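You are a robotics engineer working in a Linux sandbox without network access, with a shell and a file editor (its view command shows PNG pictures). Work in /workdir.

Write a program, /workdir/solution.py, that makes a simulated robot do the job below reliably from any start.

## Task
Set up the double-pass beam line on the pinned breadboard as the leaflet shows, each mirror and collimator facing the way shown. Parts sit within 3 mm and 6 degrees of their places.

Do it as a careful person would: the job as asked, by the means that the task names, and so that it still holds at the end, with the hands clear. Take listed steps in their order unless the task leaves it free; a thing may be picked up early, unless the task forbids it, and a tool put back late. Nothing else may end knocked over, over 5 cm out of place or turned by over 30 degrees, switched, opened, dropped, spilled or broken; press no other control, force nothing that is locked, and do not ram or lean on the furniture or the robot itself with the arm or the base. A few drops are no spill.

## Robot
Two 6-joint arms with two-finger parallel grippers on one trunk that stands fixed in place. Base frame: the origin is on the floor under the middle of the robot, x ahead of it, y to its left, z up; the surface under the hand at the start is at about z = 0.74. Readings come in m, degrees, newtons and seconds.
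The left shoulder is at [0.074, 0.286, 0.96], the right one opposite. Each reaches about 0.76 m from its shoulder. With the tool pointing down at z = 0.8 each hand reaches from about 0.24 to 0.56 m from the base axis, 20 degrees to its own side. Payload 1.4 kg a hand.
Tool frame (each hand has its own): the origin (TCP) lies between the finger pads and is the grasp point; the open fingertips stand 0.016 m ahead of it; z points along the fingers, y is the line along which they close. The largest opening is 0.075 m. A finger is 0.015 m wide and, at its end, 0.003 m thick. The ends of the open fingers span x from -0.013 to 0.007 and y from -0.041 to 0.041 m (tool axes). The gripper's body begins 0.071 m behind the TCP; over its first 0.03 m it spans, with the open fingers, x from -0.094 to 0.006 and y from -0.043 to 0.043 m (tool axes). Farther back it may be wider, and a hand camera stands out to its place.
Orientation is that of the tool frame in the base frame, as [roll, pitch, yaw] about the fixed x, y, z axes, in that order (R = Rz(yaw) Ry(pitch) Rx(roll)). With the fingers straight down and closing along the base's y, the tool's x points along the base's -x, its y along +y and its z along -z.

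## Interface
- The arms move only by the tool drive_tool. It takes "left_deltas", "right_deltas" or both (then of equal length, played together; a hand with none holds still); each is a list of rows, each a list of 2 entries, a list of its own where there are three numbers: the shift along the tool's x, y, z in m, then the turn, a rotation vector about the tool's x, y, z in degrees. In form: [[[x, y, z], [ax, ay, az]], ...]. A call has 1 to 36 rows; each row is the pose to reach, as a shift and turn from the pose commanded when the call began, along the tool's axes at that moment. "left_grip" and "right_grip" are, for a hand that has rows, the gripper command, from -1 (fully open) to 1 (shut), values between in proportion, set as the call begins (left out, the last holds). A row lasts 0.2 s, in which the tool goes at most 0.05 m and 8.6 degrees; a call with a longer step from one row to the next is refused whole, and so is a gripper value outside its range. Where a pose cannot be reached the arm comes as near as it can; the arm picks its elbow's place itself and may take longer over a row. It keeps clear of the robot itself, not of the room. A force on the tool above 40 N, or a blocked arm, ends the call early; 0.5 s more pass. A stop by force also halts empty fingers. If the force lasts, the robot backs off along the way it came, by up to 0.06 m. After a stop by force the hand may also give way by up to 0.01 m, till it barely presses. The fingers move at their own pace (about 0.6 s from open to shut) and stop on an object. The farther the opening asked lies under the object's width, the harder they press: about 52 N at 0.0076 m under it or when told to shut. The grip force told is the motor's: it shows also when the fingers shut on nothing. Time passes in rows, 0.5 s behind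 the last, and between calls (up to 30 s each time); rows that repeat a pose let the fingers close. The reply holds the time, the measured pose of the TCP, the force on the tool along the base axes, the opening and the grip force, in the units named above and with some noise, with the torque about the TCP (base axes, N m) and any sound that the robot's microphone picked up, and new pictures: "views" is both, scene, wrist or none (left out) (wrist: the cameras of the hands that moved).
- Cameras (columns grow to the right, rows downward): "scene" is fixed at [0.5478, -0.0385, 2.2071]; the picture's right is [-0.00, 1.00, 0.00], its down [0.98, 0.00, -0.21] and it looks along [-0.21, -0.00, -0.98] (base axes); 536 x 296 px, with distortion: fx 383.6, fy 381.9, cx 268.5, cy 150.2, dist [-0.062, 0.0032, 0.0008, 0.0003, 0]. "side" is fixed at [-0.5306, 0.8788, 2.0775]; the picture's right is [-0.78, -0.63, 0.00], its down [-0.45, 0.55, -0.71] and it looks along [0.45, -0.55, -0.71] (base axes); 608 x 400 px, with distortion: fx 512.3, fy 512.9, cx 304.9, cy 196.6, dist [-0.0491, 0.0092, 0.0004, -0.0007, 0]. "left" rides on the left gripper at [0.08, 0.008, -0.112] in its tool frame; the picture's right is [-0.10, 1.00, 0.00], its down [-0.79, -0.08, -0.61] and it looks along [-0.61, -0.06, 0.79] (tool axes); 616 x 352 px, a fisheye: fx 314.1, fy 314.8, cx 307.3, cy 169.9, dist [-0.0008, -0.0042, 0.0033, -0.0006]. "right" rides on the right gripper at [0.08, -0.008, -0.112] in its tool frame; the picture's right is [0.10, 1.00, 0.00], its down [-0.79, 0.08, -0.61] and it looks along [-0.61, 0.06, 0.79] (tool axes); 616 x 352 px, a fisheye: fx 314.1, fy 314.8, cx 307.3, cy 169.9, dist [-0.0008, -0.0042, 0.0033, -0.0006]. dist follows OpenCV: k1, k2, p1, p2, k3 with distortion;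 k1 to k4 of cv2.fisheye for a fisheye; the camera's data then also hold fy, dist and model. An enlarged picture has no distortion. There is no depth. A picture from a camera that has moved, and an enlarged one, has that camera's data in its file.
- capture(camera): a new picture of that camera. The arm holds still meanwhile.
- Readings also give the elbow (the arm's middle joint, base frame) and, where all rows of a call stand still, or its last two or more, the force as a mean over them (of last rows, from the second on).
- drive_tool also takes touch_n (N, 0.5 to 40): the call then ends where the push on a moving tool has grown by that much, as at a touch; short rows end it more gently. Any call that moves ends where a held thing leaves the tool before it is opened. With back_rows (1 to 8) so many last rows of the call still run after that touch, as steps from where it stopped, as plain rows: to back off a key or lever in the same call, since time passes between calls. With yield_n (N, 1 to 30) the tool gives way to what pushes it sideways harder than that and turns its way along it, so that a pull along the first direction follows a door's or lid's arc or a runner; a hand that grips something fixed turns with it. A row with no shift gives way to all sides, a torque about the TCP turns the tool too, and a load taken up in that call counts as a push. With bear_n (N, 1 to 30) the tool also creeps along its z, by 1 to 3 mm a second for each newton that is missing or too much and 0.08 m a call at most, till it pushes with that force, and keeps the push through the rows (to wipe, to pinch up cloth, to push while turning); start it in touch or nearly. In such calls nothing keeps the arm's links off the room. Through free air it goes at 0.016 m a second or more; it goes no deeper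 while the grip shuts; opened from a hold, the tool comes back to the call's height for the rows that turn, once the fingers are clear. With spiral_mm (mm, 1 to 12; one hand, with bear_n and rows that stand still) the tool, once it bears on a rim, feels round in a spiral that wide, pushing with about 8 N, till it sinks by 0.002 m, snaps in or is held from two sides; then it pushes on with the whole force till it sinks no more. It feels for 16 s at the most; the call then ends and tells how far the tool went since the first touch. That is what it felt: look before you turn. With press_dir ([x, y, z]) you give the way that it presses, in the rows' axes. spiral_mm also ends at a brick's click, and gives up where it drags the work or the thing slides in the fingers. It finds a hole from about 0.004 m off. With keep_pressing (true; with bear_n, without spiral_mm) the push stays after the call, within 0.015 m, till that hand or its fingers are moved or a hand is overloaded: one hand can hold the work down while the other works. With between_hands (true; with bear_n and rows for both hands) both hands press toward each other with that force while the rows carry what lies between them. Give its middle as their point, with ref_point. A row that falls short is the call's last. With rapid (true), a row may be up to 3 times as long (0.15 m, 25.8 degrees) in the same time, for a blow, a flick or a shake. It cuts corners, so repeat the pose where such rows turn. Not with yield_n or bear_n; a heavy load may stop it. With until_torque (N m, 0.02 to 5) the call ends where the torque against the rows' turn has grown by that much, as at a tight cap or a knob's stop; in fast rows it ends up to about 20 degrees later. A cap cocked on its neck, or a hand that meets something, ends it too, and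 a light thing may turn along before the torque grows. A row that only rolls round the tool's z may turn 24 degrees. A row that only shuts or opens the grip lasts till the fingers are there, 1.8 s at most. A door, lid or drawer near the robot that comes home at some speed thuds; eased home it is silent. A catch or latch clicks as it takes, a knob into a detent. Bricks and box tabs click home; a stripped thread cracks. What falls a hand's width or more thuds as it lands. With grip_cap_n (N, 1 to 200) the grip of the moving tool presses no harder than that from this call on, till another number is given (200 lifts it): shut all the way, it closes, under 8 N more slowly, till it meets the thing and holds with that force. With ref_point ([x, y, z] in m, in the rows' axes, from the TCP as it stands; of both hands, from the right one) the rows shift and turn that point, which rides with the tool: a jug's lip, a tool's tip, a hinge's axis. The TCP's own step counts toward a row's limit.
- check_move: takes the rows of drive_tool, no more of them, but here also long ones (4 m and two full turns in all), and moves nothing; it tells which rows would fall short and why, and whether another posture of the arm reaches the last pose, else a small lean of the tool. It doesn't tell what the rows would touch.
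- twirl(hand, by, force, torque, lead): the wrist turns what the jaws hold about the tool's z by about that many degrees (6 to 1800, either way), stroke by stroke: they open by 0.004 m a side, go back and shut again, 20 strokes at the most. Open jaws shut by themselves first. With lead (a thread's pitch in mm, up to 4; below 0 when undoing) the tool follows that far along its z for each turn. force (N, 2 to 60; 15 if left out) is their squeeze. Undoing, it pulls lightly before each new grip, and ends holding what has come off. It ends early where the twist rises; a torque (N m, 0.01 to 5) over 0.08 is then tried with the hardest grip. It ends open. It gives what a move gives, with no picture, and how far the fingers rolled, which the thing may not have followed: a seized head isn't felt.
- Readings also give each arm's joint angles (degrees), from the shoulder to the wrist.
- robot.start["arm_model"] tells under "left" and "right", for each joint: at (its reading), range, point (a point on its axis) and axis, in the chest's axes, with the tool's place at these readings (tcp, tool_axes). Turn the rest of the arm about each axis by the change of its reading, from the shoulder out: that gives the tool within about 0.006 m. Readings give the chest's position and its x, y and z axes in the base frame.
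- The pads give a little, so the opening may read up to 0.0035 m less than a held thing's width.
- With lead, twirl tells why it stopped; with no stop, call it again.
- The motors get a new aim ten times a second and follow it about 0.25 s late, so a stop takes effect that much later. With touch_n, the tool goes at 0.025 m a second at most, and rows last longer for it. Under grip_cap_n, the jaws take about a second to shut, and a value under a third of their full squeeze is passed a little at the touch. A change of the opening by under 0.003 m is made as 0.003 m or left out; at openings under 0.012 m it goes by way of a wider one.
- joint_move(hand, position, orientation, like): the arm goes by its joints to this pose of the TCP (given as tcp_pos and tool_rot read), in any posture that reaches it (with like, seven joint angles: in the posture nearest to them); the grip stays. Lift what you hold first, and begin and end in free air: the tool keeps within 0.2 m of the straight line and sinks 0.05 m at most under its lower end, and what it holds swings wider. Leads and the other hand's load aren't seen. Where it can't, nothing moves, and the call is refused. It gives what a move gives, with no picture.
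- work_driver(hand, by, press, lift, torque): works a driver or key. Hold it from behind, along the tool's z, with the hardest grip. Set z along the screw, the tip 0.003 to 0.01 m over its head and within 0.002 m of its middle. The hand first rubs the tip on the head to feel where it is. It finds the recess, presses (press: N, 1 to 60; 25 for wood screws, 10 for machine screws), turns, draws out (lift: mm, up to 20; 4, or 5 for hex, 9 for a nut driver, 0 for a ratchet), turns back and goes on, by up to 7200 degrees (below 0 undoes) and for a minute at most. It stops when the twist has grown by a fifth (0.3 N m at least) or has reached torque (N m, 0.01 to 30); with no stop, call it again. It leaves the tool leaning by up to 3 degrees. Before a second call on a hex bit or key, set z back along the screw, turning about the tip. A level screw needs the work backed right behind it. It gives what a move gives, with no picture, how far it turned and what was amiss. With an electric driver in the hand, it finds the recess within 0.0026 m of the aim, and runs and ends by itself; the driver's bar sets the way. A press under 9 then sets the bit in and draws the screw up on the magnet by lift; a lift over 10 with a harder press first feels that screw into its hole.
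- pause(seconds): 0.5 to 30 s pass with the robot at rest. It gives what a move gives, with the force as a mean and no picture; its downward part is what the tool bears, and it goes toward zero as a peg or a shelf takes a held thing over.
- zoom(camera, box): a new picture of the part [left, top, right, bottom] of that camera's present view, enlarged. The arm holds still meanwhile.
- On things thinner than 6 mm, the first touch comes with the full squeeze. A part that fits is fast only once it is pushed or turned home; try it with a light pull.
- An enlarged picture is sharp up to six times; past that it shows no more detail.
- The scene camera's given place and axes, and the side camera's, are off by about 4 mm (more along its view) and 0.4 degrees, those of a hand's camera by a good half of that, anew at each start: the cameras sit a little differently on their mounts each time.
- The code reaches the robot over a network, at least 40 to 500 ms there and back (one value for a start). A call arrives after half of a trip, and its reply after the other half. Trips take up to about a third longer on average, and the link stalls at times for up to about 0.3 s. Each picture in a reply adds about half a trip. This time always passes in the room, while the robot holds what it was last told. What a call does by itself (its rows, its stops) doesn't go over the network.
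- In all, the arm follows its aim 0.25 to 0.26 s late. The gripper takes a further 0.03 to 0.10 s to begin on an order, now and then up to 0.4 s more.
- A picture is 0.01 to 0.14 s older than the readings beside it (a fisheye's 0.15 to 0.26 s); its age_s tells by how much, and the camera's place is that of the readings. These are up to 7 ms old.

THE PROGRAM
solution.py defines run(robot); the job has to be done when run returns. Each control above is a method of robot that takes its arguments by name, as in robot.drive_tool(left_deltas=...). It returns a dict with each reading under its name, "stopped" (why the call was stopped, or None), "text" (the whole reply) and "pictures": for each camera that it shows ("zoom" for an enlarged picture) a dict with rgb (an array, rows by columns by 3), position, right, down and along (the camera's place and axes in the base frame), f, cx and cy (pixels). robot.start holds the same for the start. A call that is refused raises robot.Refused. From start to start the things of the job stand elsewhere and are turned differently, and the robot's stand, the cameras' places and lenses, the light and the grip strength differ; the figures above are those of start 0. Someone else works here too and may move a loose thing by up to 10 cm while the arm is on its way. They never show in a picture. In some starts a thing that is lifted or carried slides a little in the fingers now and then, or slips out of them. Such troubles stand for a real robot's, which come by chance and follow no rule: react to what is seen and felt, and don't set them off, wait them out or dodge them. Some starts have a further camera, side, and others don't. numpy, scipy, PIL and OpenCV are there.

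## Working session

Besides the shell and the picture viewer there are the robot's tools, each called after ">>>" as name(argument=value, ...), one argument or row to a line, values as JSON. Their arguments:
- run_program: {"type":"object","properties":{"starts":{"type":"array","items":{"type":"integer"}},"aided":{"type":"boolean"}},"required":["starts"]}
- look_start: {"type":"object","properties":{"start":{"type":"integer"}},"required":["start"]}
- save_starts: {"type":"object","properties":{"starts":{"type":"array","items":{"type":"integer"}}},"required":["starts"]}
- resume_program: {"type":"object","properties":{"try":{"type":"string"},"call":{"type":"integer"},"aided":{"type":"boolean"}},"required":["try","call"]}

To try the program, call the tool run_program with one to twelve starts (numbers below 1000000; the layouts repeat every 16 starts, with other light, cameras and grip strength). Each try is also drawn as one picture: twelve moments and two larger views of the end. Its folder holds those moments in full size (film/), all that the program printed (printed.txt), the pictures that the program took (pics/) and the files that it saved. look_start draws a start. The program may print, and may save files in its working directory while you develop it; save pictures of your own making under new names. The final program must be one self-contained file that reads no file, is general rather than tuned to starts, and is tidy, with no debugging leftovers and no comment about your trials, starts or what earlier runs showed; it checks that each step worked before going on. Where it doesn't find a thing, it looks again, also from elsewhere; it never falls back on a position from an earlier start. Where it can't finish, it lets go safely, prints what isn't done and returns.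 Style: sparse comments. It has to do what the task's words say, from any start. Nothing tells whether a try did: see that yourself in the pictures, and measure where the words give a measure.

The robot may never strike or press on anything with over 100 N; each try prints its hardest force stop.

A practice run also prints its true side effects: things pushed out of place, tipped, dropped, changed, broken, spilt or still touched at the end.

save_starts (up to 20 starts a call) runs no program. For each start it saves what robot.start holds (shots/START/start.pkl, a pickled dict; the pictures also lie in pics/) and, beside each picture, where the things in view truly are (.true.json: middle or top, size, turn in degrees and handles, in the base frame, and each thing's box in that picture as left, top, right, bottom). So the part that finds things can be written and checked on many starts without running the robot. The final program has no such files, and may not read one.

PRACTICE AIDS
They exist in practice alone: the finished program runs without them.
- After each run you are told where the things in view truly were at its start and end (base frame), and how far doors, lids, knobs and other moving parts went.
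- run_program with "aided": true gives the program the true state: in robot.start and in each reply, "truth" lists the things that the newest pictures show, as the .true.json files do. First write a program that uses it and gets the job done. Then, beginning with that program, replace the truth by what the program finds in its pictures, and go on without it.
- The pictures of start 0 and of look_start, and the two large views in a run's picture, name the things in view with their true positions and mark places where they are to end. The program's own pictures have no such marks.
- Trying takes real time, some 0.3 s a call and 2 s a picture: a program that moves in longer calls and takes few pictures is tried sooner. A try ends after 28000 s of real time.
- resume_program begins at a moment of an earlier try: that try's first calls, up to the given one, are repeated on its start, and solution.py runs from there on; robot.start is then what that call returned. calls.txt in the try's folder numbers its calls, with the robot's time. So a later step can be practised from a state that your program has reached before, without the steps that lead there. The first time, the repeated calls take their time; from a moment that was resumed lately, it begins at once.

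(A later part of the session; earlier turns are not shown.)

View /workdir/v.png

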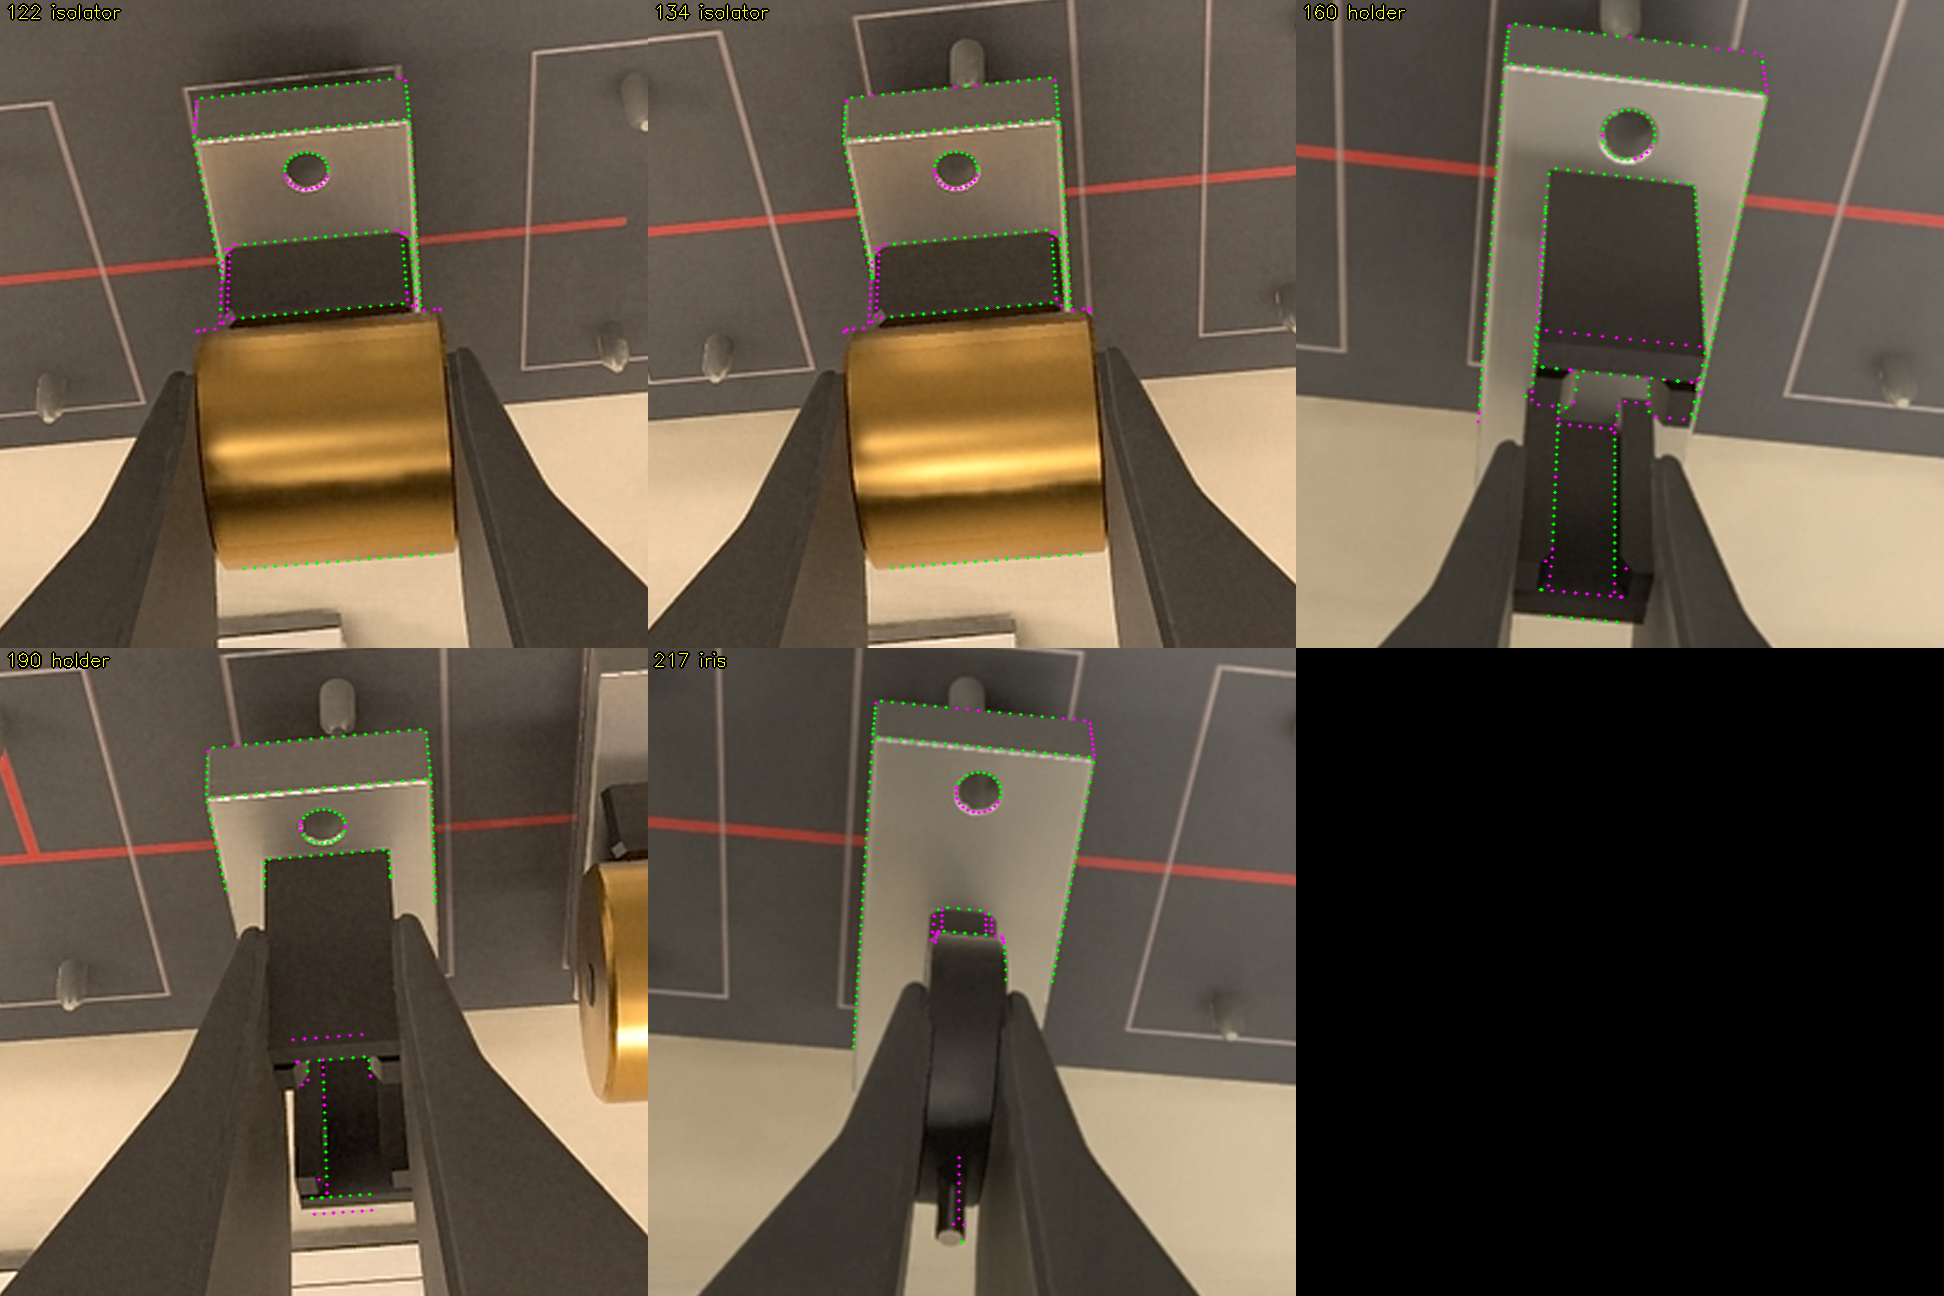

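```bash
cd /workdir; ls; ls src dev; wc -l src/*; cat src/p1*.py src/p2*.py
```

```text
build.py
dev
lay.py
m_left.png
m_right.png
m_scene.png
m_side.png
pics
runs
shots
solution.py
src
start0
v.png
v2.png
v3.png
dev:
__pycache__
an1.py
an2.py
an3.py
an4.py
an5.py
an6.py
an7.py
an8.py
an9.py
bT.pkl
bboard.py
bundle.py
c15.pkl
cal_007_start0.pkl
cal_007_start10.pkl
cal_009_start0.pkl
cal_009_start10.pkl
core0.py
drive.py
dump.py
e1.py
e2.py
e3.py
fake.py
fing.py
hx.py
kin.py
kin0.py
leaf0.pkl
leaf1.pkl
mod0.py
mont.py
o1.txt
plot.py
rec.py
sol.py
sub.py
t1.py
t10.py
t10s.py
t11.py
t12.py
t13.py
t14.py
t15.py
t16.py
t2.py
t3.py
t4.py
t5.py
t6.py
t7.py
t8.py
t9.py
truth.py
viz.py

src:
p1_geom.py
p2_models.py
p3_arm.py
p4a_vision.py
p4b_find.py
p5_plan.py
p6_job.py
p7_work.py
  204 src/p1_geom.py
  248 src/p2_models.py
  251 src/p3_arm.py
  181 src/p4a_vision.py
  148 src/p4b_find.py
  213 src/p5_plan.py
  138 src/p6_job.py
  218 src/p7_work.py
 1601 total
"""Sets up the double-pass beam line on the pinned breadboard.

Lengths are in mm, angles in degrees. The world frame is the board's: its origin lies in the
middle of the board's top, x points away from the robot and y to the robot's left.
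"""
from collections import namedtuple
from functools import cache, cached_property
from itertools import product

import cv2
import numpy as np
from scipy.spatial import ConvexHull
from scipy.spatial.transform import Rotation

RAD = np.pi / 180
TABLE = -10.0


class Trouble(Exception):
    """A step did not work."""


# ---------------------------------------------------------------- geometry

def pose(R=np.eye(3), p=(0, 0, 0)):
    T = np.eye(4)
    T[:3, :3], T[:3, 3] = R, p
    return T


def shift(x=0, y=0, z=0):
    return pose(p=(x, y, z))


def turn(axis, angle):
    """Turn about x, y or z; takes arrays of angles too."""
    a = np.asarray(angle) * RAD
    i, j = {'x': (1, 2), 'y': (2, 0), 'z': (0, 1)}[axis]
    T = np.tile(np.eye(4), a.shape + (1, 1))
    T[..., i, i] = T[..., j, j] = np.cos(a)
    T[..., j, i] = np.sin(a)
    T[..., i, j] = -np.sin(a)
    return T


inv = np.linalg.inv


def apply(T, P):
    return np.asarray(P, float) @ T[:3, :3].T + T[:3, 3]


def apply_each(poses, P):
    return P @ poses[:, :3, :3].transpose(0, 2, 1) + poses[:, None, :3, 3]


def twist(x):
    return pose(Rotation.from_rotvec(x[3:], degrees=True).as_matrix(), x[:3])


def untwist(T):
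    return np.concatenate([T[..., :3, 3], Rotation.from_matrix(T[..., :3, :3]).as_rotvec(degrees=True)], -1)


def norm(v):
    return np.linalg.norm(v, axis=-1)


def unit(v):
    return v / (norm(v)[..., None] + 1e-12)


def heading(T):
    return np.arctan2(T[1, 0], T[0, 0]) / RAD


def turned(T, angle):
    """A pose turned on the spot about the vertical."""
    return pose(turn('z', angle)[:3, :3] @ T[:3, :3], T[:3, 3])


def spread(*sigmas):
    return np.diag(np.square(np.array(sigmas, float)))


def thin_out(points, gap):
    return points[np.unique(np.round(points / gap), axis=0, return_index=True)[1]]


def tool_down(yaw=0, lean=0, roll=0):
    return turn('z', yaw) @ turn('y', -lean) @ turn('x', roll) @ turn('y', 180)


def block(x0, x1, y0, y1, z0, z1, corner=0, bevel=0):
    levels = [(z0, 0), (z1 - bevel, 0), (z1, bevel)] if bevel else [(z0, 0), (z1, 0)]
    points = []
    for z, k in levels:
        c = corner + 0.41 * k if corner else k
        for x, sx in ((x0, 1), (x1, -1)):
            for y, sy in ((min(y0, y1), 1), (max(y0, y1), -1)):
                points += [(x + sx * c, y + sy * k, z), (x + sx * k, y + sy * c, z)]
    return np.unique(np.array(points, float), axis=0)


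def ring(axis, level, u, v, radius, n=24):
    t = np.arange(n) * 2 * np.pi / n
    return np.insert(np.c_[u + radius * np.cos(t), v + radius * np.sin(t)], axis, level, axis=1)


def rod(axis, start, end, u, v, radius, n=24):
    return np.vstack([ring(axis, level, u, v, radius, n) for level in (start, end)])


def disc(axis, level, u, v, radius, facing):
    return ring(axis, level, u, v, radius), np.eye(3)[axis] * facing


class Body:
    """Convex solids, with discs and lines drawn on them."""
    OUTLINE, CREASE, LINE, RED_LINE = range(4)

    def __init__(self, solids, discs=(), lines=(), step=1.2):
        self.hulls = [ConvexHull(points) for points in solids]
        self.planes = [np.unique(hull.equations.round(6), axis=0) for hull in self.hulls]
        self.corners = np.vstack(solids)
        self.centre = (self.corners.min(0) + self.corners.max(0)) / 2
        self.radius = norm(self.corners - self.centre).max()
        self.discs, self.lines, self.step = discs, lines, step

    @cached_property
    def edges(self):
        """Points along all edges: place, direction, the normals on both sides, kind."""
        found, up = [], np.array([0, 0, 1.0])
        for hull in self.hulls:
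            normals = hull.equations[:, :3]
            for f, (triangle, others) in enumerate(zip(hull.simplices, hull.neighbors)):
                for m, g in enumerate(others):
                    cos = normals[f] @ normals[g]
                    if g > f and cos < 0.9999:
                        a, b = hull.points[np.delete(triangle, m)]
                        found.append((a, b, normals[f], normals[g], self.CREASE if cos < 0.85 else self.OUTLINE))
        for points, normal in self.discs:
            found += [(a, b, normal, normal, self.CREASE) for a, b in zip(points, np.roll(points, 1, 0))]
        found += [(np.r_[a, 0.0], np.r_[b, 0.0], up, up, kind) for a, b, kind in self.lines]
        rows = []
        for a, b, *rest in found:
            n = max(1, round(norm(b - a) / self.step))
            if norm(b - a) > 0.5:
                rows += [(a + (b - a) * (k + 0.5) / n, unit(b - a), *rest) for k in range(n)]
        return [np.array(column) for column in zip(*rows)]

    @cached_property
    def skin(self):
        """Points about 3 mm apart all over the surface."""
        points = []
        for hull in self.hulls:
            for a, b, c in hull.points[hull.simplices]:
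                n = int(max(norm(b - a), norm(c - a), norm(c - b)) / 3) + 1
                points += [a + ((b - a) * i + (c - a) * j) / n for i in range(n + 1) for j in range(n + 1 - i)]
        return thin_out(np.array(points), 2.5)

    def distance(self, P):
        """A lower bound of the points' distance, negative inside."""
        return np.min([(P @ planes[:, :3].T + planes[:, 3]).max(-1) for planes in self.planes], 0)

    def crossings(self, P, Q, grow=0.0):
        """For each solid, where the lines from P (0) to Q (1) enter and leave it."""
        for planes in self.planes:
            a = P @ planes[:, :3].T + planes[:, 3] - grow
            b = Q @ planes[:, :3].T + planes[:, 3] - grow
            t = a / (a - b + 1e-12)
            enter = np.where(a > 0, np.where(b > 0, 2, t), 0).max(-1)
            yield enter, np.where((a <= 0) & (b > 0), t, 1).min(-1)

    def blocks(self, P, Q, grow=0.0):
        """Which of the lines from P to Q pass through the body."""
        D = Q - P
        t = np.clip(((self.centre - P) * D).sum(1) / ((D * D).sum(1) + 1e-9), 0, 1)
        near = np.flatnonzero(norm(P + t[:, None] * D - self.centre) < self.radius + 2 * max(grow, 0))
        hit = np.zeros(len(P), bool)
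        if len(near):
            for enter, leave in self.crossings(P[near], Q if Q.ndim == 1 else Q[near], grow):
                hit[near] |= enter < leave
        return hit

    def seen_edges(self, eye):
        P, D, left, right, kind = self.edges
        ray = unit(eye - P)
        a, b = (ray * left).sum(1), (ray * right).sum(1)
        outline = (a > 0) != (b > 0)
        k = np.flatnonzero(outline | ((kind != self.OUTLINE) & (a > 0.15) & (b > 0.15)))
        k = k[~self.blocks(P[k], eye, -0.15)]
        return P[k], D[k], np.where(outline[k], self.OUTLINE, kind[k])


def hidden(P, eye, covers):
    """Which points are hidden from the eye by covers, given as (body, pose, margin)."""
    out = np.zeros(len(P), bool)
    for body, T, margin in covers:
        back = inv(T)
        out |= body.blocks(apply(back, P), apply(back, eye), margin)
    return out


# ---------------------------------------------------------------- the hand, the bench and the parts

def finger_piece(*levels):
    return np.array([(x, y, z) for z, far, thick in levels for x in (7.5, far) for y in (0, thick)], float)


FINGER_PIECES = [finger_piece((16, -5, 2.5), (-12, -31, 6.5)),
                 finger_piece((-12, -31, 6.5), (-34, -54, 15.5)),
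                 finger_piece((-34, -54, 15.5), (-45, -94, 20), (-55, -94, 24), (-71, -94, 24))]
FINGERS = {side: Body([piece * (1, side, 1) for piece in FINGER_PIECES]) for side in (1, -1)}
PALM = Body([block(-94, 9, -52, 52, -101, -68), block(-80, -8, -36, 36, -200, -101)])
CAMERA = Body([apply(shift(86, 0, -128) @ turn('y', -37.6), block(-13, 13, -23, 23, -13, 13)),
               block(-14, 80, -16, 16, -140, -120)])
LIMBS = [Body([block(-45, 45, -45, 45, -45, 300)]), Body([block(-45, 280, -45, 45, -35, 105)]),
         Body([block(-45, 110, -45, 45, -60, 60)])]


def hand_bodies(opening):
    return [(FINGERS[side], shift(y=side * opening / 2)) for side in (1, -1)] + [(PALM, np.eye(4))]


@cache
def hand_points(opening):
    points = [apply(T, np.vstack([body.corners, thin_out(body.skin, 20)]))
              for body, T in hand_bodies(opening) + [(CAMERA, np.eye(4))]]
    return np.vstack(points)


# The leaflet's plan: what stands where, and how it is turned.
FAR_ROW = ['input collimator', 'isolator', 'holder', 'splitter', 'modulator', 'holder', 'holder', 'iris', 'end mirror']
STATIONS = [(name, shift(43, 168 - 42 * k) @ turn('z', -90)) for k, name in enumerate(FAR_ROW)] + [
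    ('folding mirror', shift(-43, 42) @ turn('z', -90)), ('holder', shift(-43, -21) @ turn('z', -90)),
    ('shutter', shift(-43, -84) @ turn('z', -90)), ('output collimator', shift(-43, -168) @ turn('z', 90))]
PINNED = len(STATIONS)
HOLDER_OF = {'red frame': 2, 'blue frame': 5, 'yellow frame': 6, 'green frame': 10}
STATIONS += [(name, STATIONS[k][1] @ shift(z=8)) for name, k in HOLDER_OF.items()]
BEAM = [((43, 166), (43, -166)), ((-43, 40), (-43, -166)), ((40, 42), (-40, 42))]
PIN_HEIGHT, POST_HEIGHT, RACK_FLOOR = 7.4, 26.0, -4.0


def board_lines():
    lines = [(a, b, Body.RED_LINE) for a, b in BEAM]
    for _, T in STATIONS[:PINNED]:
        x, y = T[:2, 3]
        for s in (1, -1):
            lines.append(((x - 26, y + s * 12.86), (x + 26, y + s * 12.86), Body.LINE))
            lines.append(((x + s * 27.86, y - 11), (x + s * 27.86, y + 11), Body.LINE))
    return lines


BOARD = Body([block(-79, 79, -194, 194, TABLE, 0)], lines=board_lines(), step=3.5)
# Kept clear of: the bench, the board with its pins, the cable kit at its left, the wall.
FIXTURES = Body([block(-2000, 2000, -2000, 2000, -500, TABLE), block(-79, 79, -194, 194, TABLE, PIN_HEIGHT),
                 block(0, 140, 385, 1200, TABLE, 45), block(-260, 0, 405, 1200, TABLE, 5),
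                 block(-400, 600, -1500, -440, TABLE, 60), block(400, 900, -2000, 2000, TABLE, 2000)])
LEAFLET_SLOPE = 28
LEAFLET_PICTURES = [[(-193, 27), (-10, 27), (-10, 102), (-193, 102)], [(192, 62), (36, 26), (7, 68), (165, 102)]]


HUES = {'red': 359, 'orange': 28, 'gold': 39, 'yellow': 49, 'green': 136, 'teal': 188, 'blue': 223, 'purple': 265}
PAINTS = [*HUES, 'black', 'metal']


def on_board(point, margin=0):
    return abs(point[0]) < 79 + margin and abs(point[1]) < 194 + margin


def leaflet_stand(half_width):
    return Body([np.array([(x, y, z) for y in (-half_width, half_width)
                           for x, z in ((0, 0), (140, 265), (200, 265), (200, 0))], float)])


class Kind:
    """A kind of part: its painted solids, and the pairs of faces (direction, from, to) it can be held by."""

    def __init__(self, solids, discs, pinches, twofold=True, base=True):
        if base:
            solids = solids + [(block(-12, 12, -27, 27, 0, 8), 'metal')]
            discs = discs + [disc(2, 8, 0, s * 21.5, 2.5, 1) for s in (1, -1)]
        self.body = Body([points for points, _ in solids], discs)
        self.paints, self.pinches, self.twofold = [paint for _, paint in solids], pinches, twofold

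    @cached_property
    def spots(self):
        """Points on the painted faces, their normals and their paints."""
        found = []
        for hull, planes, paint in zip(self.body.hulls, self.body.planes, self.paints):
            P = thin_out(Body([hull.points]).skin, 3.5)
            heights = P @ planes[:, :3].T + planes[:, 3]
            N = planes[heights.argmax(1), :3]
            edge = ((heights > -0.9) & (N @ planes[:, :3].T < 0.8)).any(1)
            keep = ~edge & (self.body.distance(P + N) > 0) & (paint is not None)
            for points, _ in self.body.discs:
                keep &= norm(P - points.mean(0)) > norm(points[0] - points.mean(0)) + 1
            found += [(p, n, PAINTS.index(paint)) for p, n in zip(P[keep], N[keep])]
        return [np.array(column) for column in zip(*found)]

    @cached_property
    def rests(self):
        """The poses in which it can lie on a level top, upright first."""
        corners = self.body.corners
        centre = np.average([hull.points.mean(0) for hull in self.body.hulls], 0, [h.volume for h in self.body.hulls])
        found = [np.eye(4)]
        for plane in np.unique(ConvexHull(corners).equations.round(3), axis=0):
            T = shift(z=-plane[3]) @ pose(Rotation.align_vectors([(0, 0, -1)], [plane[:3]])[0].as_matrix())
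            P = apply(T, corners)
            edges = ConvexHull(P[P[:, 2] < 0.4, :2]).equations
            if (edges @ np.r_[apply(T, centre)[:2], 1]).max() < -1 and all(T[2, :3] @ o[2, :3] < 0.97 for o in found):
                found.append(T)
        return found

    def seen_spots(self, eye):
        P, N, paints = self.spots
        k = np.flatnonzero((unit(eye - P) * N).sum(1) > 0.25)
        k = k[~self.body.blocks(P[k], eye, -0.15)]
        return P[k], paints[k]

    @cache
    def grasps(self, rest):
        """Tool poses in the part's frame that suit this rest and the upright one, the widths held, and costs."""
        grid = np.arange(-50.0, 51)
        x, z = np.meshgrid(grid, grid)
        inside = np.minimum(np.minimum(7.5 - x, 16 - z), (x + 5 + 0.93 * (16 - z)) * 0.73)
        pad, bulk = np.float32([(inside > (0 if rest else 2)) & (z > -14), inside > -3])
        depth = bulk * np.float32(1 + np.maximum(2 - z, 0) ** 2 / 30)

        def headroom(T, width):
            return apply(T, hand_points(round(width)))[:, 2].min() + T[2, 0] * x + T[2, 2] * z

        found = []
        for direction, low, high, price in self.pinches:
            A, width = turn('z', direction - 90) @ shift(0, (low + high) / 2, 25), high - low
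            P, Q = (apply(A, np.stack([x, 0 * x + y, z], -1)) for y in (-50, 50))
            spans = list(self.body.crossings(P, Q))
            front = np.max([np.where(a < b, 50 - 100 * a, -50) for a, b in spans], 0) - width / 2
            back = np.max([np.where(a < b, 100 * b - 50, -50) for a, b in spans], 0) - width / 2
            maps = np.float32([(abs(front) < 0.35) & (abs(back) < 0.35), np.maximum(front, back) > 0.5,
                               np.maximum(front, back) > -width / 2])
            for yaw, lean in product((0, 180), range(-175, 181, 5)):
                R = tool_down(yaw, lean)
                if (self.rests[rest] @ A @ R)[2, 2] > -0.35:
                    continue
                M = R[:3:2, :3:2]
                face, knobs, matter = (cv2.warpAffine(m, np.c_[M, 50 - M @ (50, 50)], (101, 101),
                                                      flags=cv2.INTER_LINEAR | cv2.WARP_INVERSE_MAP) for m in maps)
                area, struck, covered = (cv2.filter2D(m, -1, k, borderType=cv2.BORDER_CONSTANT)
                                         for m, k in ((face, pad), (knobs, bulk), (matter, depth)))
                cost = 2 * (1 - np.minimum(area, 160) / 160) ** 2 + covered / 900 + 0.004 * abs(x)
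                if abs(lean) < 70:
                    cost += 0.12 * np.maximum(16 - headroom(A @ R, width), 0)
                floored = headroom(self.rests[rest] @ A @ R, width + 16) < 1
                cost[(struck > 0.5) | (area < 20) | (covered > 1200) | floored] = np.inf
                i = np.unravel_index(cost.argmin(), cost.shape)
                if np.isfinite(cost[i]):
                    found.append((A @ R @ shift(x[i], 0, z[i]), width, cost[i] + price))
        return [np.array(column) for column in zip(*found)] or [np.zeros((0, 4, 4)), np.zeros(0), np.zeros(0)]


def both_faces(level, height, radius):
    return [disc(0, s * (level + 0.2), 0, height, radius, s) for s in (1, -1)]


def square_pinches(x, y, price=0.2):
    return [(0, -x, x, 0), (90, -y, y, price)]


def collimator(paint):
    return Kind([(block(-7, 7, -15, 15, 8, 46, 1.5, 0.8), paint), (rod(0, -16, -7, 0, 30, 4, 12), None),
                 (rod(0, -20, -16, 0, 30, 2.7, 12), None)], [disc(0, 7.2, 0, 30, 5, 1)], square_pinches(7, 15), False)


def mirror(paint, angle):
    solids = [(block(-4, 5, -14, 14, 8, 46, 2, 1.3), paint), (rod(0, -5.45, -4, 0, 30, 10.4, 32), None)]
    solids += [(rod(0, 5, 15.8, -9 * s, 30 + 11 * s, 4, 10), None) for s in (1, -1)]
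    return Kind([(apply(turn('z', angle), points), colour) for points, colour in solids], [],
                [(angle, -5.45, 5, 0.6), (angle + 90, -14, 14, 0)], False)


def posts(foot, top):
    return [block(-7, 7, 13.55 * s, 17.3 * s, foot, top) for s in (1, -1)] + [
        block(*sorted((3.35 * k, 7 * k)), 9.5 * s, 13.55 * s, foot, top) for s in (1, -1) for k in (1, -1)]


def frame(paint):
    outline = [(-13, 0), (13, 0), (13, 44), (9, 48), (-9, 48), (-13, 44)]
    return Kind([(np.array([(x, *p) for x in (-3, 3) for p in outline], float), paint)], both_faces(3, 22, 7.3),
                square_pinches(3, 13, 0.5), base=False)


KINDS = {
    'input collimator': collimator('teal'),
    'output collimator': collimator('blue'),
    'end mirror': mirror('red', 0),
    'folding mirror': mirror('metal', 225),
    'shutter': Kind([(block(-6.5, 6.5, -15, 15, 8, 46, 1.3, 0.8), 'orange')], both_faces(6.5, 30, 3.5),
                    square_pinches(6.5, 15)),
    'modulator': Kind([(block(-12, 12, -15, 15, 8, 44, 1.5, 0.9), 'purple'), (rod(2, 44, 52, 0, 0, 3.4, 12), None)],
                      both_faces(12, 30, 2), square_pinches(12, 15)),
    'isolator': Kind([(rod(0, -13.9, 13.9, 0, 30, 14, 32), 'gold'), (block(-11.3, 11.3, -12, 12, 8, 21, 1), 'black')],
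                     both_faces(13.9, 30, 2.5), square_pinches(13.9, 14, 0.5)),
    'splitter': Kind([(block(-12, 12, -15, 15, 40, 44.6, 1.2), 'metal'), (block(-10, 10, -10, 10, 20, 40, 0.6), None),
                      (block(-11.5, 11.5, -15, 15, 8, 20, 1.5), 'black')], [], square_pinches(12, 15)),
    'iris': Kind([(rod(0, -3.4, 3.4, 0, 30, 15, 32), 'black'), (block(-3.4, 3.4, -6, 6, 8, 17, 0.8), 'black'),
                  (rod(2, 42, 54, 0, 0, 1.5, 8), None)], both_faces(3.4, 30, 8), square_pinches(3.4, 15, 1.5)),
    'holder': Kind([(points, 'black') for points in posts(8, 34)], [], square_pinches(7, 17.3)),
    **{name: frame(name.split()[0]) for name in HOLDER_OF},
}
RACK_POSTS = Body(posts(0, 16))


class Part:
    def __init__(self, name, T, score=1.0):
        self.name, self.kind, self.T, self.score = name, KINDS[name], T, score
        self.station, self.carries, self.failures = None, 0, []

    @property
    def middle(self):
        return apply(self.T, self.kind.body.centre)

    def dislike(self, arm, grasp):
        """A cost for grasps like those that have failed."""
        return sum(1 + 1.5 * (other is arm) for other, tried in self.failures if tried[:3, 2] @ grasp[:3, 2] > 0.97)

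    @property
    def grasps(self):
        return self.kind.grasps(int(np.argmax([rest[2, :3] @ self.T[2, :3] for rest in self.kind.rests])))


class Load:
    """A part in the fingers; hold is its pose in the tool's frame."""

    def __init__(self, part, hold, width):
        self.part, self.hold, self.width = part, hold, width

    @property
    def points(self):
        return apply(self.hold, self.part.kind.body.corners)

    @property
    def foot(self):
        return self.hold[:3, 3]


def is_home(T, goal):
    off = untwist(inv(goal) @ T)
    return norm(off[:2]) < 2.2 and abs(off[2]) < 2.5 and norm(off[3:]) < 4.5
```

```bash
cd /workdir; cat src/p3*.py
```

```text
# ---------------------------------------------------------------- the arms

UPPER_ARM, FOREARM, FOREARM_RISE, WRIST = 264.0, 245.0, 60.0, 74.0
TOOL = pose([[0, 0, 1], [0, 1, 0], [-1, 0, 0]], (166.3, 0, -44))
JOINT_LOW = np.array([-110, -45, 2, -88, 20, -118.0])
JOINT_HIGH = np.array([110, 118, 170, 88, 160, 118.0])
LINK_MASSES = [(1, 1.4, (0, 0, 132)), (2, 1.0, (122, 0, 30)), (3, 0.45, (37, 0, 0)), (4, 0.35, (0, 0, 0)),
               (5, 0.7, (76, 0, -19))]
ARRIVAL, BACK_OFF = np.array([1, 1, 1, -1, 1, 1]), np.array([1, 1, 1, 1.5, 1.5, 1.5])
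# Calibration: joint offsets, sag per N m, gear play, the camera's mount, the arm's stand.
CAL_START = np.r_[np.zeros(6), 0, 0.04, 0.1, 0.3, 0.3, 0.3, -0.26, -0.07, -0.05, -0.05, -0.15, -0.1, np.zeros(12)]
CAL_SPREAD = np.r_[[2.5] * 6, 0.01, 0.05, 0.1, 0.3, 0.4, 0.4, [0.1] * 6, 2.5, 2.5, 2.5, 0.25, 0.25, 0.25,
                   40, 40, 8, 0.7, 0.7, 3]


def links(side, q):
    """The frames after each joint, in the robot's frame."""
    q = np.asarray(q, float)
    steps = [shift(60, 300 * side, 960) @ turn('z', -side * q[..., 0]),
             shift(20) @ turn('y', q[..., 1]),
             shift(z=UPPER_ARM) @ turn('y', q[..., 2] - 90),
             shift(FOREARM, 0, FOREARM_RISE) @ turn('y', q[..., 3]),
             shift(WRIST) @ turn('z', side * (q[..., 4] - 90)),
             turn('x', -side * q[..., 5])]
    for k in range(1, 6):
        steps[k] = steps[k - 1] @ steps[k]
    return steps


def forward(side, q):
    return links(side, q)[5] @ TOOL


def backward(side, T):
    """Joint angles for tool poses, and how much further the arm could stretch."""
    x, z = T[..., :3, 0], T[..., :3, 2]
    w = (T @ inv(TOOL))[..., :3, 3] - (60, 300 * side, 960)
    out = unit(w * (1, 1, 0))
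    across = np.cross((0, 0, 1), out)
    sideways = (z * across).sum(-1)
    ahead = unit(z - sideways[..., None] * across)
    w = w - 20 * out - WRIST * ahead
    r, h = (w * out).sum(-1), w[..., 2]
    d, fore = np.hypot(r, h), np.hypot(FOREARM, FOREARM_RISE)
    shoulder = np.pi / 2 - np.arctan2(h, r) - np.arccos(
        np.clip((UPPER_ARM ** 2 + d * d - fore ** 2) / (2 * UPPER_ARM * d), -1, 1))
    elbow = np.arctan2(FOREARM_RISE, FOREARM) + np.arccos(
        np.clip((d * d - UPPER_ARM ** 2 - fore ** 2) / (2 * UPPER_ARM * fore), -1, 1))
    pitch = np.arctan2(-ahead[..., 2], (ahead * out).sum(-1))
    x0 = np.cross(across, ahead)
    q = [-side * np.arctan2(out[..., 1], out[..., 0]), shoulder, elbow, pitch - shoulder - elbow + np.pi / 2,
         np.pi / 2 + side * np.arcsin(np.clip(sideways, -1, 1)),
         -side * np.arctan2((x * np.cross(z, x0)).sum(-1), (x * x0).sum(-1))]
    return np.stack(q, -1) / RAD, UPPER_ARM + fore - d


def gravity_torque(side, q):
    frames = links(side, q)
    axes = [0 * frames[0][..., :3, 2]] + [F[..., :3, 1] for F in frames[1:4]] + [
        side * frames[4][..., :3, 2], -side * frames[5][..., :3, 0]]
    torque = np.zeros(np.shape(q))
    for k, mass, place in LINK_MASSES:
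        centre = (frames[k] @ np.r_[place, 1.0])[..., :3]
        for j in range(1, k + 1):
            lever = (centre - frames[j][..., :3, 3]) / 1000
            torque[..., j] += (axes[j] * np.cross(lever, (0, 0, -9.81 * mass))).sum(-1)
    return torque


def picture_pose(picture):
    u, _, vt = np.linalg.svd(np.array([picture['right'], picture['down'], picture['along']], float).T)
    return pose(u @ vt, np.array(picture['position']) * 1000)


class Arm:
    """One arm, steered joint by joint so that the joints' friction can be allowed for."""

    def __init__(self, robot, name, stand):
        self.robot, self.name, self.stand, self.load = robot, name, stand, None
        self.side = 1 if name == 'left' else -1
        self.cal, self.cal_cov, self.sightings = CAL_START.copy(), np.diag(CAL_SPREAD ** 2), []
        # How far the command must lead a joint that moves up (first row) or down.
        self.lead = np.array([[0.7, 1.4, 1.1, 1.45, 1.35, 1.0], [-0.7, -2.3, -1.1, -1.45, -1.35, -1.0]])
        self.lens = robot.start['pictures'][name]
        self.mount = inv(self.read_pose(robot.start)) @ picture_pose(self.lens)
        self.command, self.stopped = backward(self.side, self.read_pose(robot.start))[0], False
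        self.take(robot.start)

    def read_pose(self, reply):
        R = Rotation.from_euler('xyz', reply[self.name + '_tool_rot'], degrees=True).as_matrix()
        return pose(R, np.array(reply[self.name + '_tcp_pos']) * 1000)

    def take(self, reply):
        self.read = backward(self.side, self.read_pose(reply))[0]
        self.strain = np.tanh((self.command - self.read) / 0.4)
        self.opening, self.angles = reply[self.name + '_width'] * 1000, reply[self.name + '_joint angles']

    @property
    def q(self):
        return self.read + self.cal[12:18] * self.strain

    def tool(self, q=None, cal=None):
        """Where the tool truly is at these joint angles."""
        q, cal = self.q if q is None else q, self.cal if cal is None else cal
        true = q + cal[:6] + cal[6:12] * gravity_torque(self.side, q)
        return twist(cal[24:]) @ self.stand @ forward(self.side, true)

    @property
    def eye(self):
        return self.mount @ twist(self.cal[18:24])

    def solve(self, T):
        """Joint angles that truly bring the tool to T, and the room left to the arm's limits."""
        true, stretch = backward(self.side, inv(twist(self.cal[24:]) @ self.stand) @ T)
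        q = true - self.cal[:6]
        for _ in range(2):
            q = true - self.cal[:6] - self.cal[6:12] * gravity_torque(self.side, q)
        return q, np.minimum(self.room(q), stretch)

    @staticmethod
    def room(q):
        bend = (q[..., 2] * RAD - np.arctan2(FOREARM_RISE, FOREARM)).clip(0)
        stretch = (UPPER_ARM + np.hypot(FOREARM, FOREARM_RISE)) * (1 - np.cos(bend / 2))
        return np.minimum(stretch, 1.5 * np.minimum(q - JOINT_LOW, JOINT_HIGH - q).min(-1))

    def board_errors(self, cal, sightings):
        read, strain, seen = (np.array([s[k] for s in sightings]) for k in range(3))
        return untwist(self.tool(read + cal[12:18] * strain, cal) @ self.mount @ twist(cal[18:24]) @ seen)

    def board_slopes(self, sightings):
        errors = self.board_errors(self.cal, sightings)
        steps = np.eye(len(self.cal)) * 1e-3
        return errors, np.stack([self.board_errors(self.cal + s, sightings) - errors for s in steps], -1) / 1e-3

    def board_doubt(self):
        """Covariance of the board's pose as this arm would see it now."""
        J = self.board_slopes([(self.read, self.strain, inv(self.tool() @ self.eye))])[1][0]
        return J @ self.cal_cov @ J.T + J[:, :6] @ J[:, :6].T * 0.15 ** 2

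    def learn(self, seen, cov):
        """Calibrates the arm anew with one more sighting of the board (its pose in the camera's frame)."""
        self.sightings.append((self.read, self.strain, seen, cov))
        for _ in range(3):
            errors, J = self.board_slopes(self.sightings)
            noise = np.array([s[3] for s in self.sightings]) + J[..., :6] @ J[..., :6].transpose(0, 2, 1) * 0.05 ** 2
            W = inv(noise + spread(0.2, 0.2, 0.2, 0.03, 0.03, 0.03))
            misfit = np.einsum('ni,nij,nj->n', errors, W, errors)
            W /= (1 + misfit / max(20, 3 * np.median(misfit)))[:, None, None]
            JW = J.transpose(0, 2, 1) @ W
            self.cal_cov = inv((JW @ J).sum(0) + np.diag(CAL_SPREAD ** -2))
            pull = (JW @ errors[..., None]).sum(0)[:, 0] + (self.cal - CAL_START) / CAL_SPREAD ** 2
            self.cal = self.cal - self.cal_cov @ pull

    def jump(self, q):
        """An absolute move in free air; afterwards the commanded pose is known."""
        T = forward(self.side, q)
        reply = self.robot.joint_move(hand=self.name, position=(T[:3, 3] / 1000).tolist(), like=list(self.angles),
                                      orientation=Rotation.from_matrix(T[:3, :3]).as_euler('xyz', degrees=True).tolist())
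        self.stopped = False
        self.command = np.array(q, float)
        self.take(reply)

    def send(self, commands, opening=None):
        rows, last = [], self.command
        for q in np.clip(commands, JOINT_LOW + 0.3, JOINT_HIGH - 0.3):
            step = untwist(inv(forward(self.side, last)) @ forward(self.side, q))
            n = int(max(norm(step[:3]) / 46, norm(step[3:]) / 8)) + 1
            rows += [last + (q - last) * (k + 1) / n for k in range(n)]
            last = q
        grip = {} if opening is None else {self.name + '_grip': float(np.clip(1 - opening / 37.5, -1, 1))}
        for first in range(0, len(rows), 36):
            batch = np.array(rows[first:first + 36])
            deltas = untwist(inv(forward(self.side, self.command)) @ forward(self.side, batch))
            deltas = [[(d[:3] / 1000).tolist(), d[3:].tolist()] for d in deltas]
            reply = self.robot.drive_tool(**{self.name + '_deltas': deltas}, **grip)
            self.command = batch[-1]
            self.take(reply)
            if reply['stopped']:
                self.command, self.stopped = self.read, True
                raise Trouble(f'the {self.name} arm was stopped: {reply["stopped"]}')

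    def follow(self, path, opening=None):
        """Moves through joint angles, a row each. Joints at rest are left slack in their friction."""
        commands, last, slack = [], self.q, self.lead.mean(0)
        lead = slack
        for q in path:
            change = q - last
            new = np.where(change > 0.004, self.lead[0], np.where(change < -0.004, self.lead[1], lead))
            if np.any(new != lead):
                commands.append(last + new)
            commands.append(q + new)
            last, lead = q, new
        self.send(commands + [commands[-1]] * 3 + [last + slack], opening)

    def line(self, start, end, pace=1.0):
        """A smooth joint-space path."""
        poses = forward(self.side, np.linspace(start, end, 9))
        steps = untwist(inv(poses[:-1]) @ poses[1:])
        n = int(max(norm(steps[:, :3]).sum() / 28, norm(steps[:, 3:]).sum() / 5) / pace) + 2
        return list(start + (end - start) * (0.5 - 0.5 * np.cos(np.pi * np.arange(1, n + 1) / n))[:, None])

    def above(self, q, height, point=(0, 0, 16.0)):
        """Joint angles that hold a point of the tool higher, by the shoulder and the wrist alone."""
        goal, q, free = apply(self.tool(q), point) + (0, 0, height), q.copy(), np.eye(6)[[1, 3]]
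        for _ in range(3):
            here, *moved = apply_each(self.tool(np.vstack([q, q + 0.1 * free])), np.array([point]))[:, 0]
            q += np.linalg.lstsq((moved - here).T / 0.1, goal - here, rcond=None)[0] @ free
        return q

    def swung(self, q, height, point):
        """The same by the shoulder alone, on an arc."""
        step = np.array([0, 0.5, 0, 0, 0, 0])
        return q + step * height / (apply(self.tool(q + step), point)[2] - apply(self.tool(q), point)[2])

    def lower(self, q, height):
        """From above, comes straight down to these joint angles, every joint arriving from a fixed side."""
        top = self.above(q, height)
        back = top - ARRIVAL * BACK_OFF
        self.follow(self.line(self.q, back) + list(np.linspace(back, top, 6)[1:]) + self.line(top, q, 0.35))
        error = self.q - q
        self.lead[(ARRIVAL < 0).astype(int), range(6)] -= 0.6 * error * (abs(error) < 1)

    def rise(self, height):
        self.follow(self.line(self.q, self.above(self.q, height), 0.4))

    def holds(self, width):
        return max(width - 4.5, 1.5) < self.opening < width + 2

    def grip(self, opening):
        self.send([self.command] * 2, opening)

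    def look(self, size, point=None):
        """An enlarged picture, size px wide, round a point or else ahead of the fingers."""
        camera, lens = self.tool() @ self.eye, self.lens
        shape = np.array(lens['rgb'].shape[1::-1])
        centre = np.array([lens['cx'], 0])
        if point is not None:
            ray = unit(apply(inv(camera), point))
            centre = (lens['cx'], lens['cy']) + lens['f'] * np.arccos(ray[2]) * unit(ray[:2])
        corner = np.clip(centre - size / 2, 0, shape - size).round().astype(int)
        picture = self.robot.zoom(camera=self.name, box=[*corner.tolist(), *(corner + size).tolist()])
        margin = 1.5 + 1.5 * np.sqrt(self.cal_cov[18:21, 18:21].diagonal().max())
        return View(picture['pictures']['zoom'], camera, self.covers(margin)[:3])

    def covers(self, margin):
        T = self.tool()
        limbs = zip(LIMBS, T @ inv(forward(self.side, self.q)) @ np.array(links(self.side, self.q)[1:4]))
        return [(body, T @ at, margin) for body, at in hand_bodies(self.opening) + [(CAMERA, np.eye(4))]] + [
            (body, at, margin) for body, at in limbs]
```

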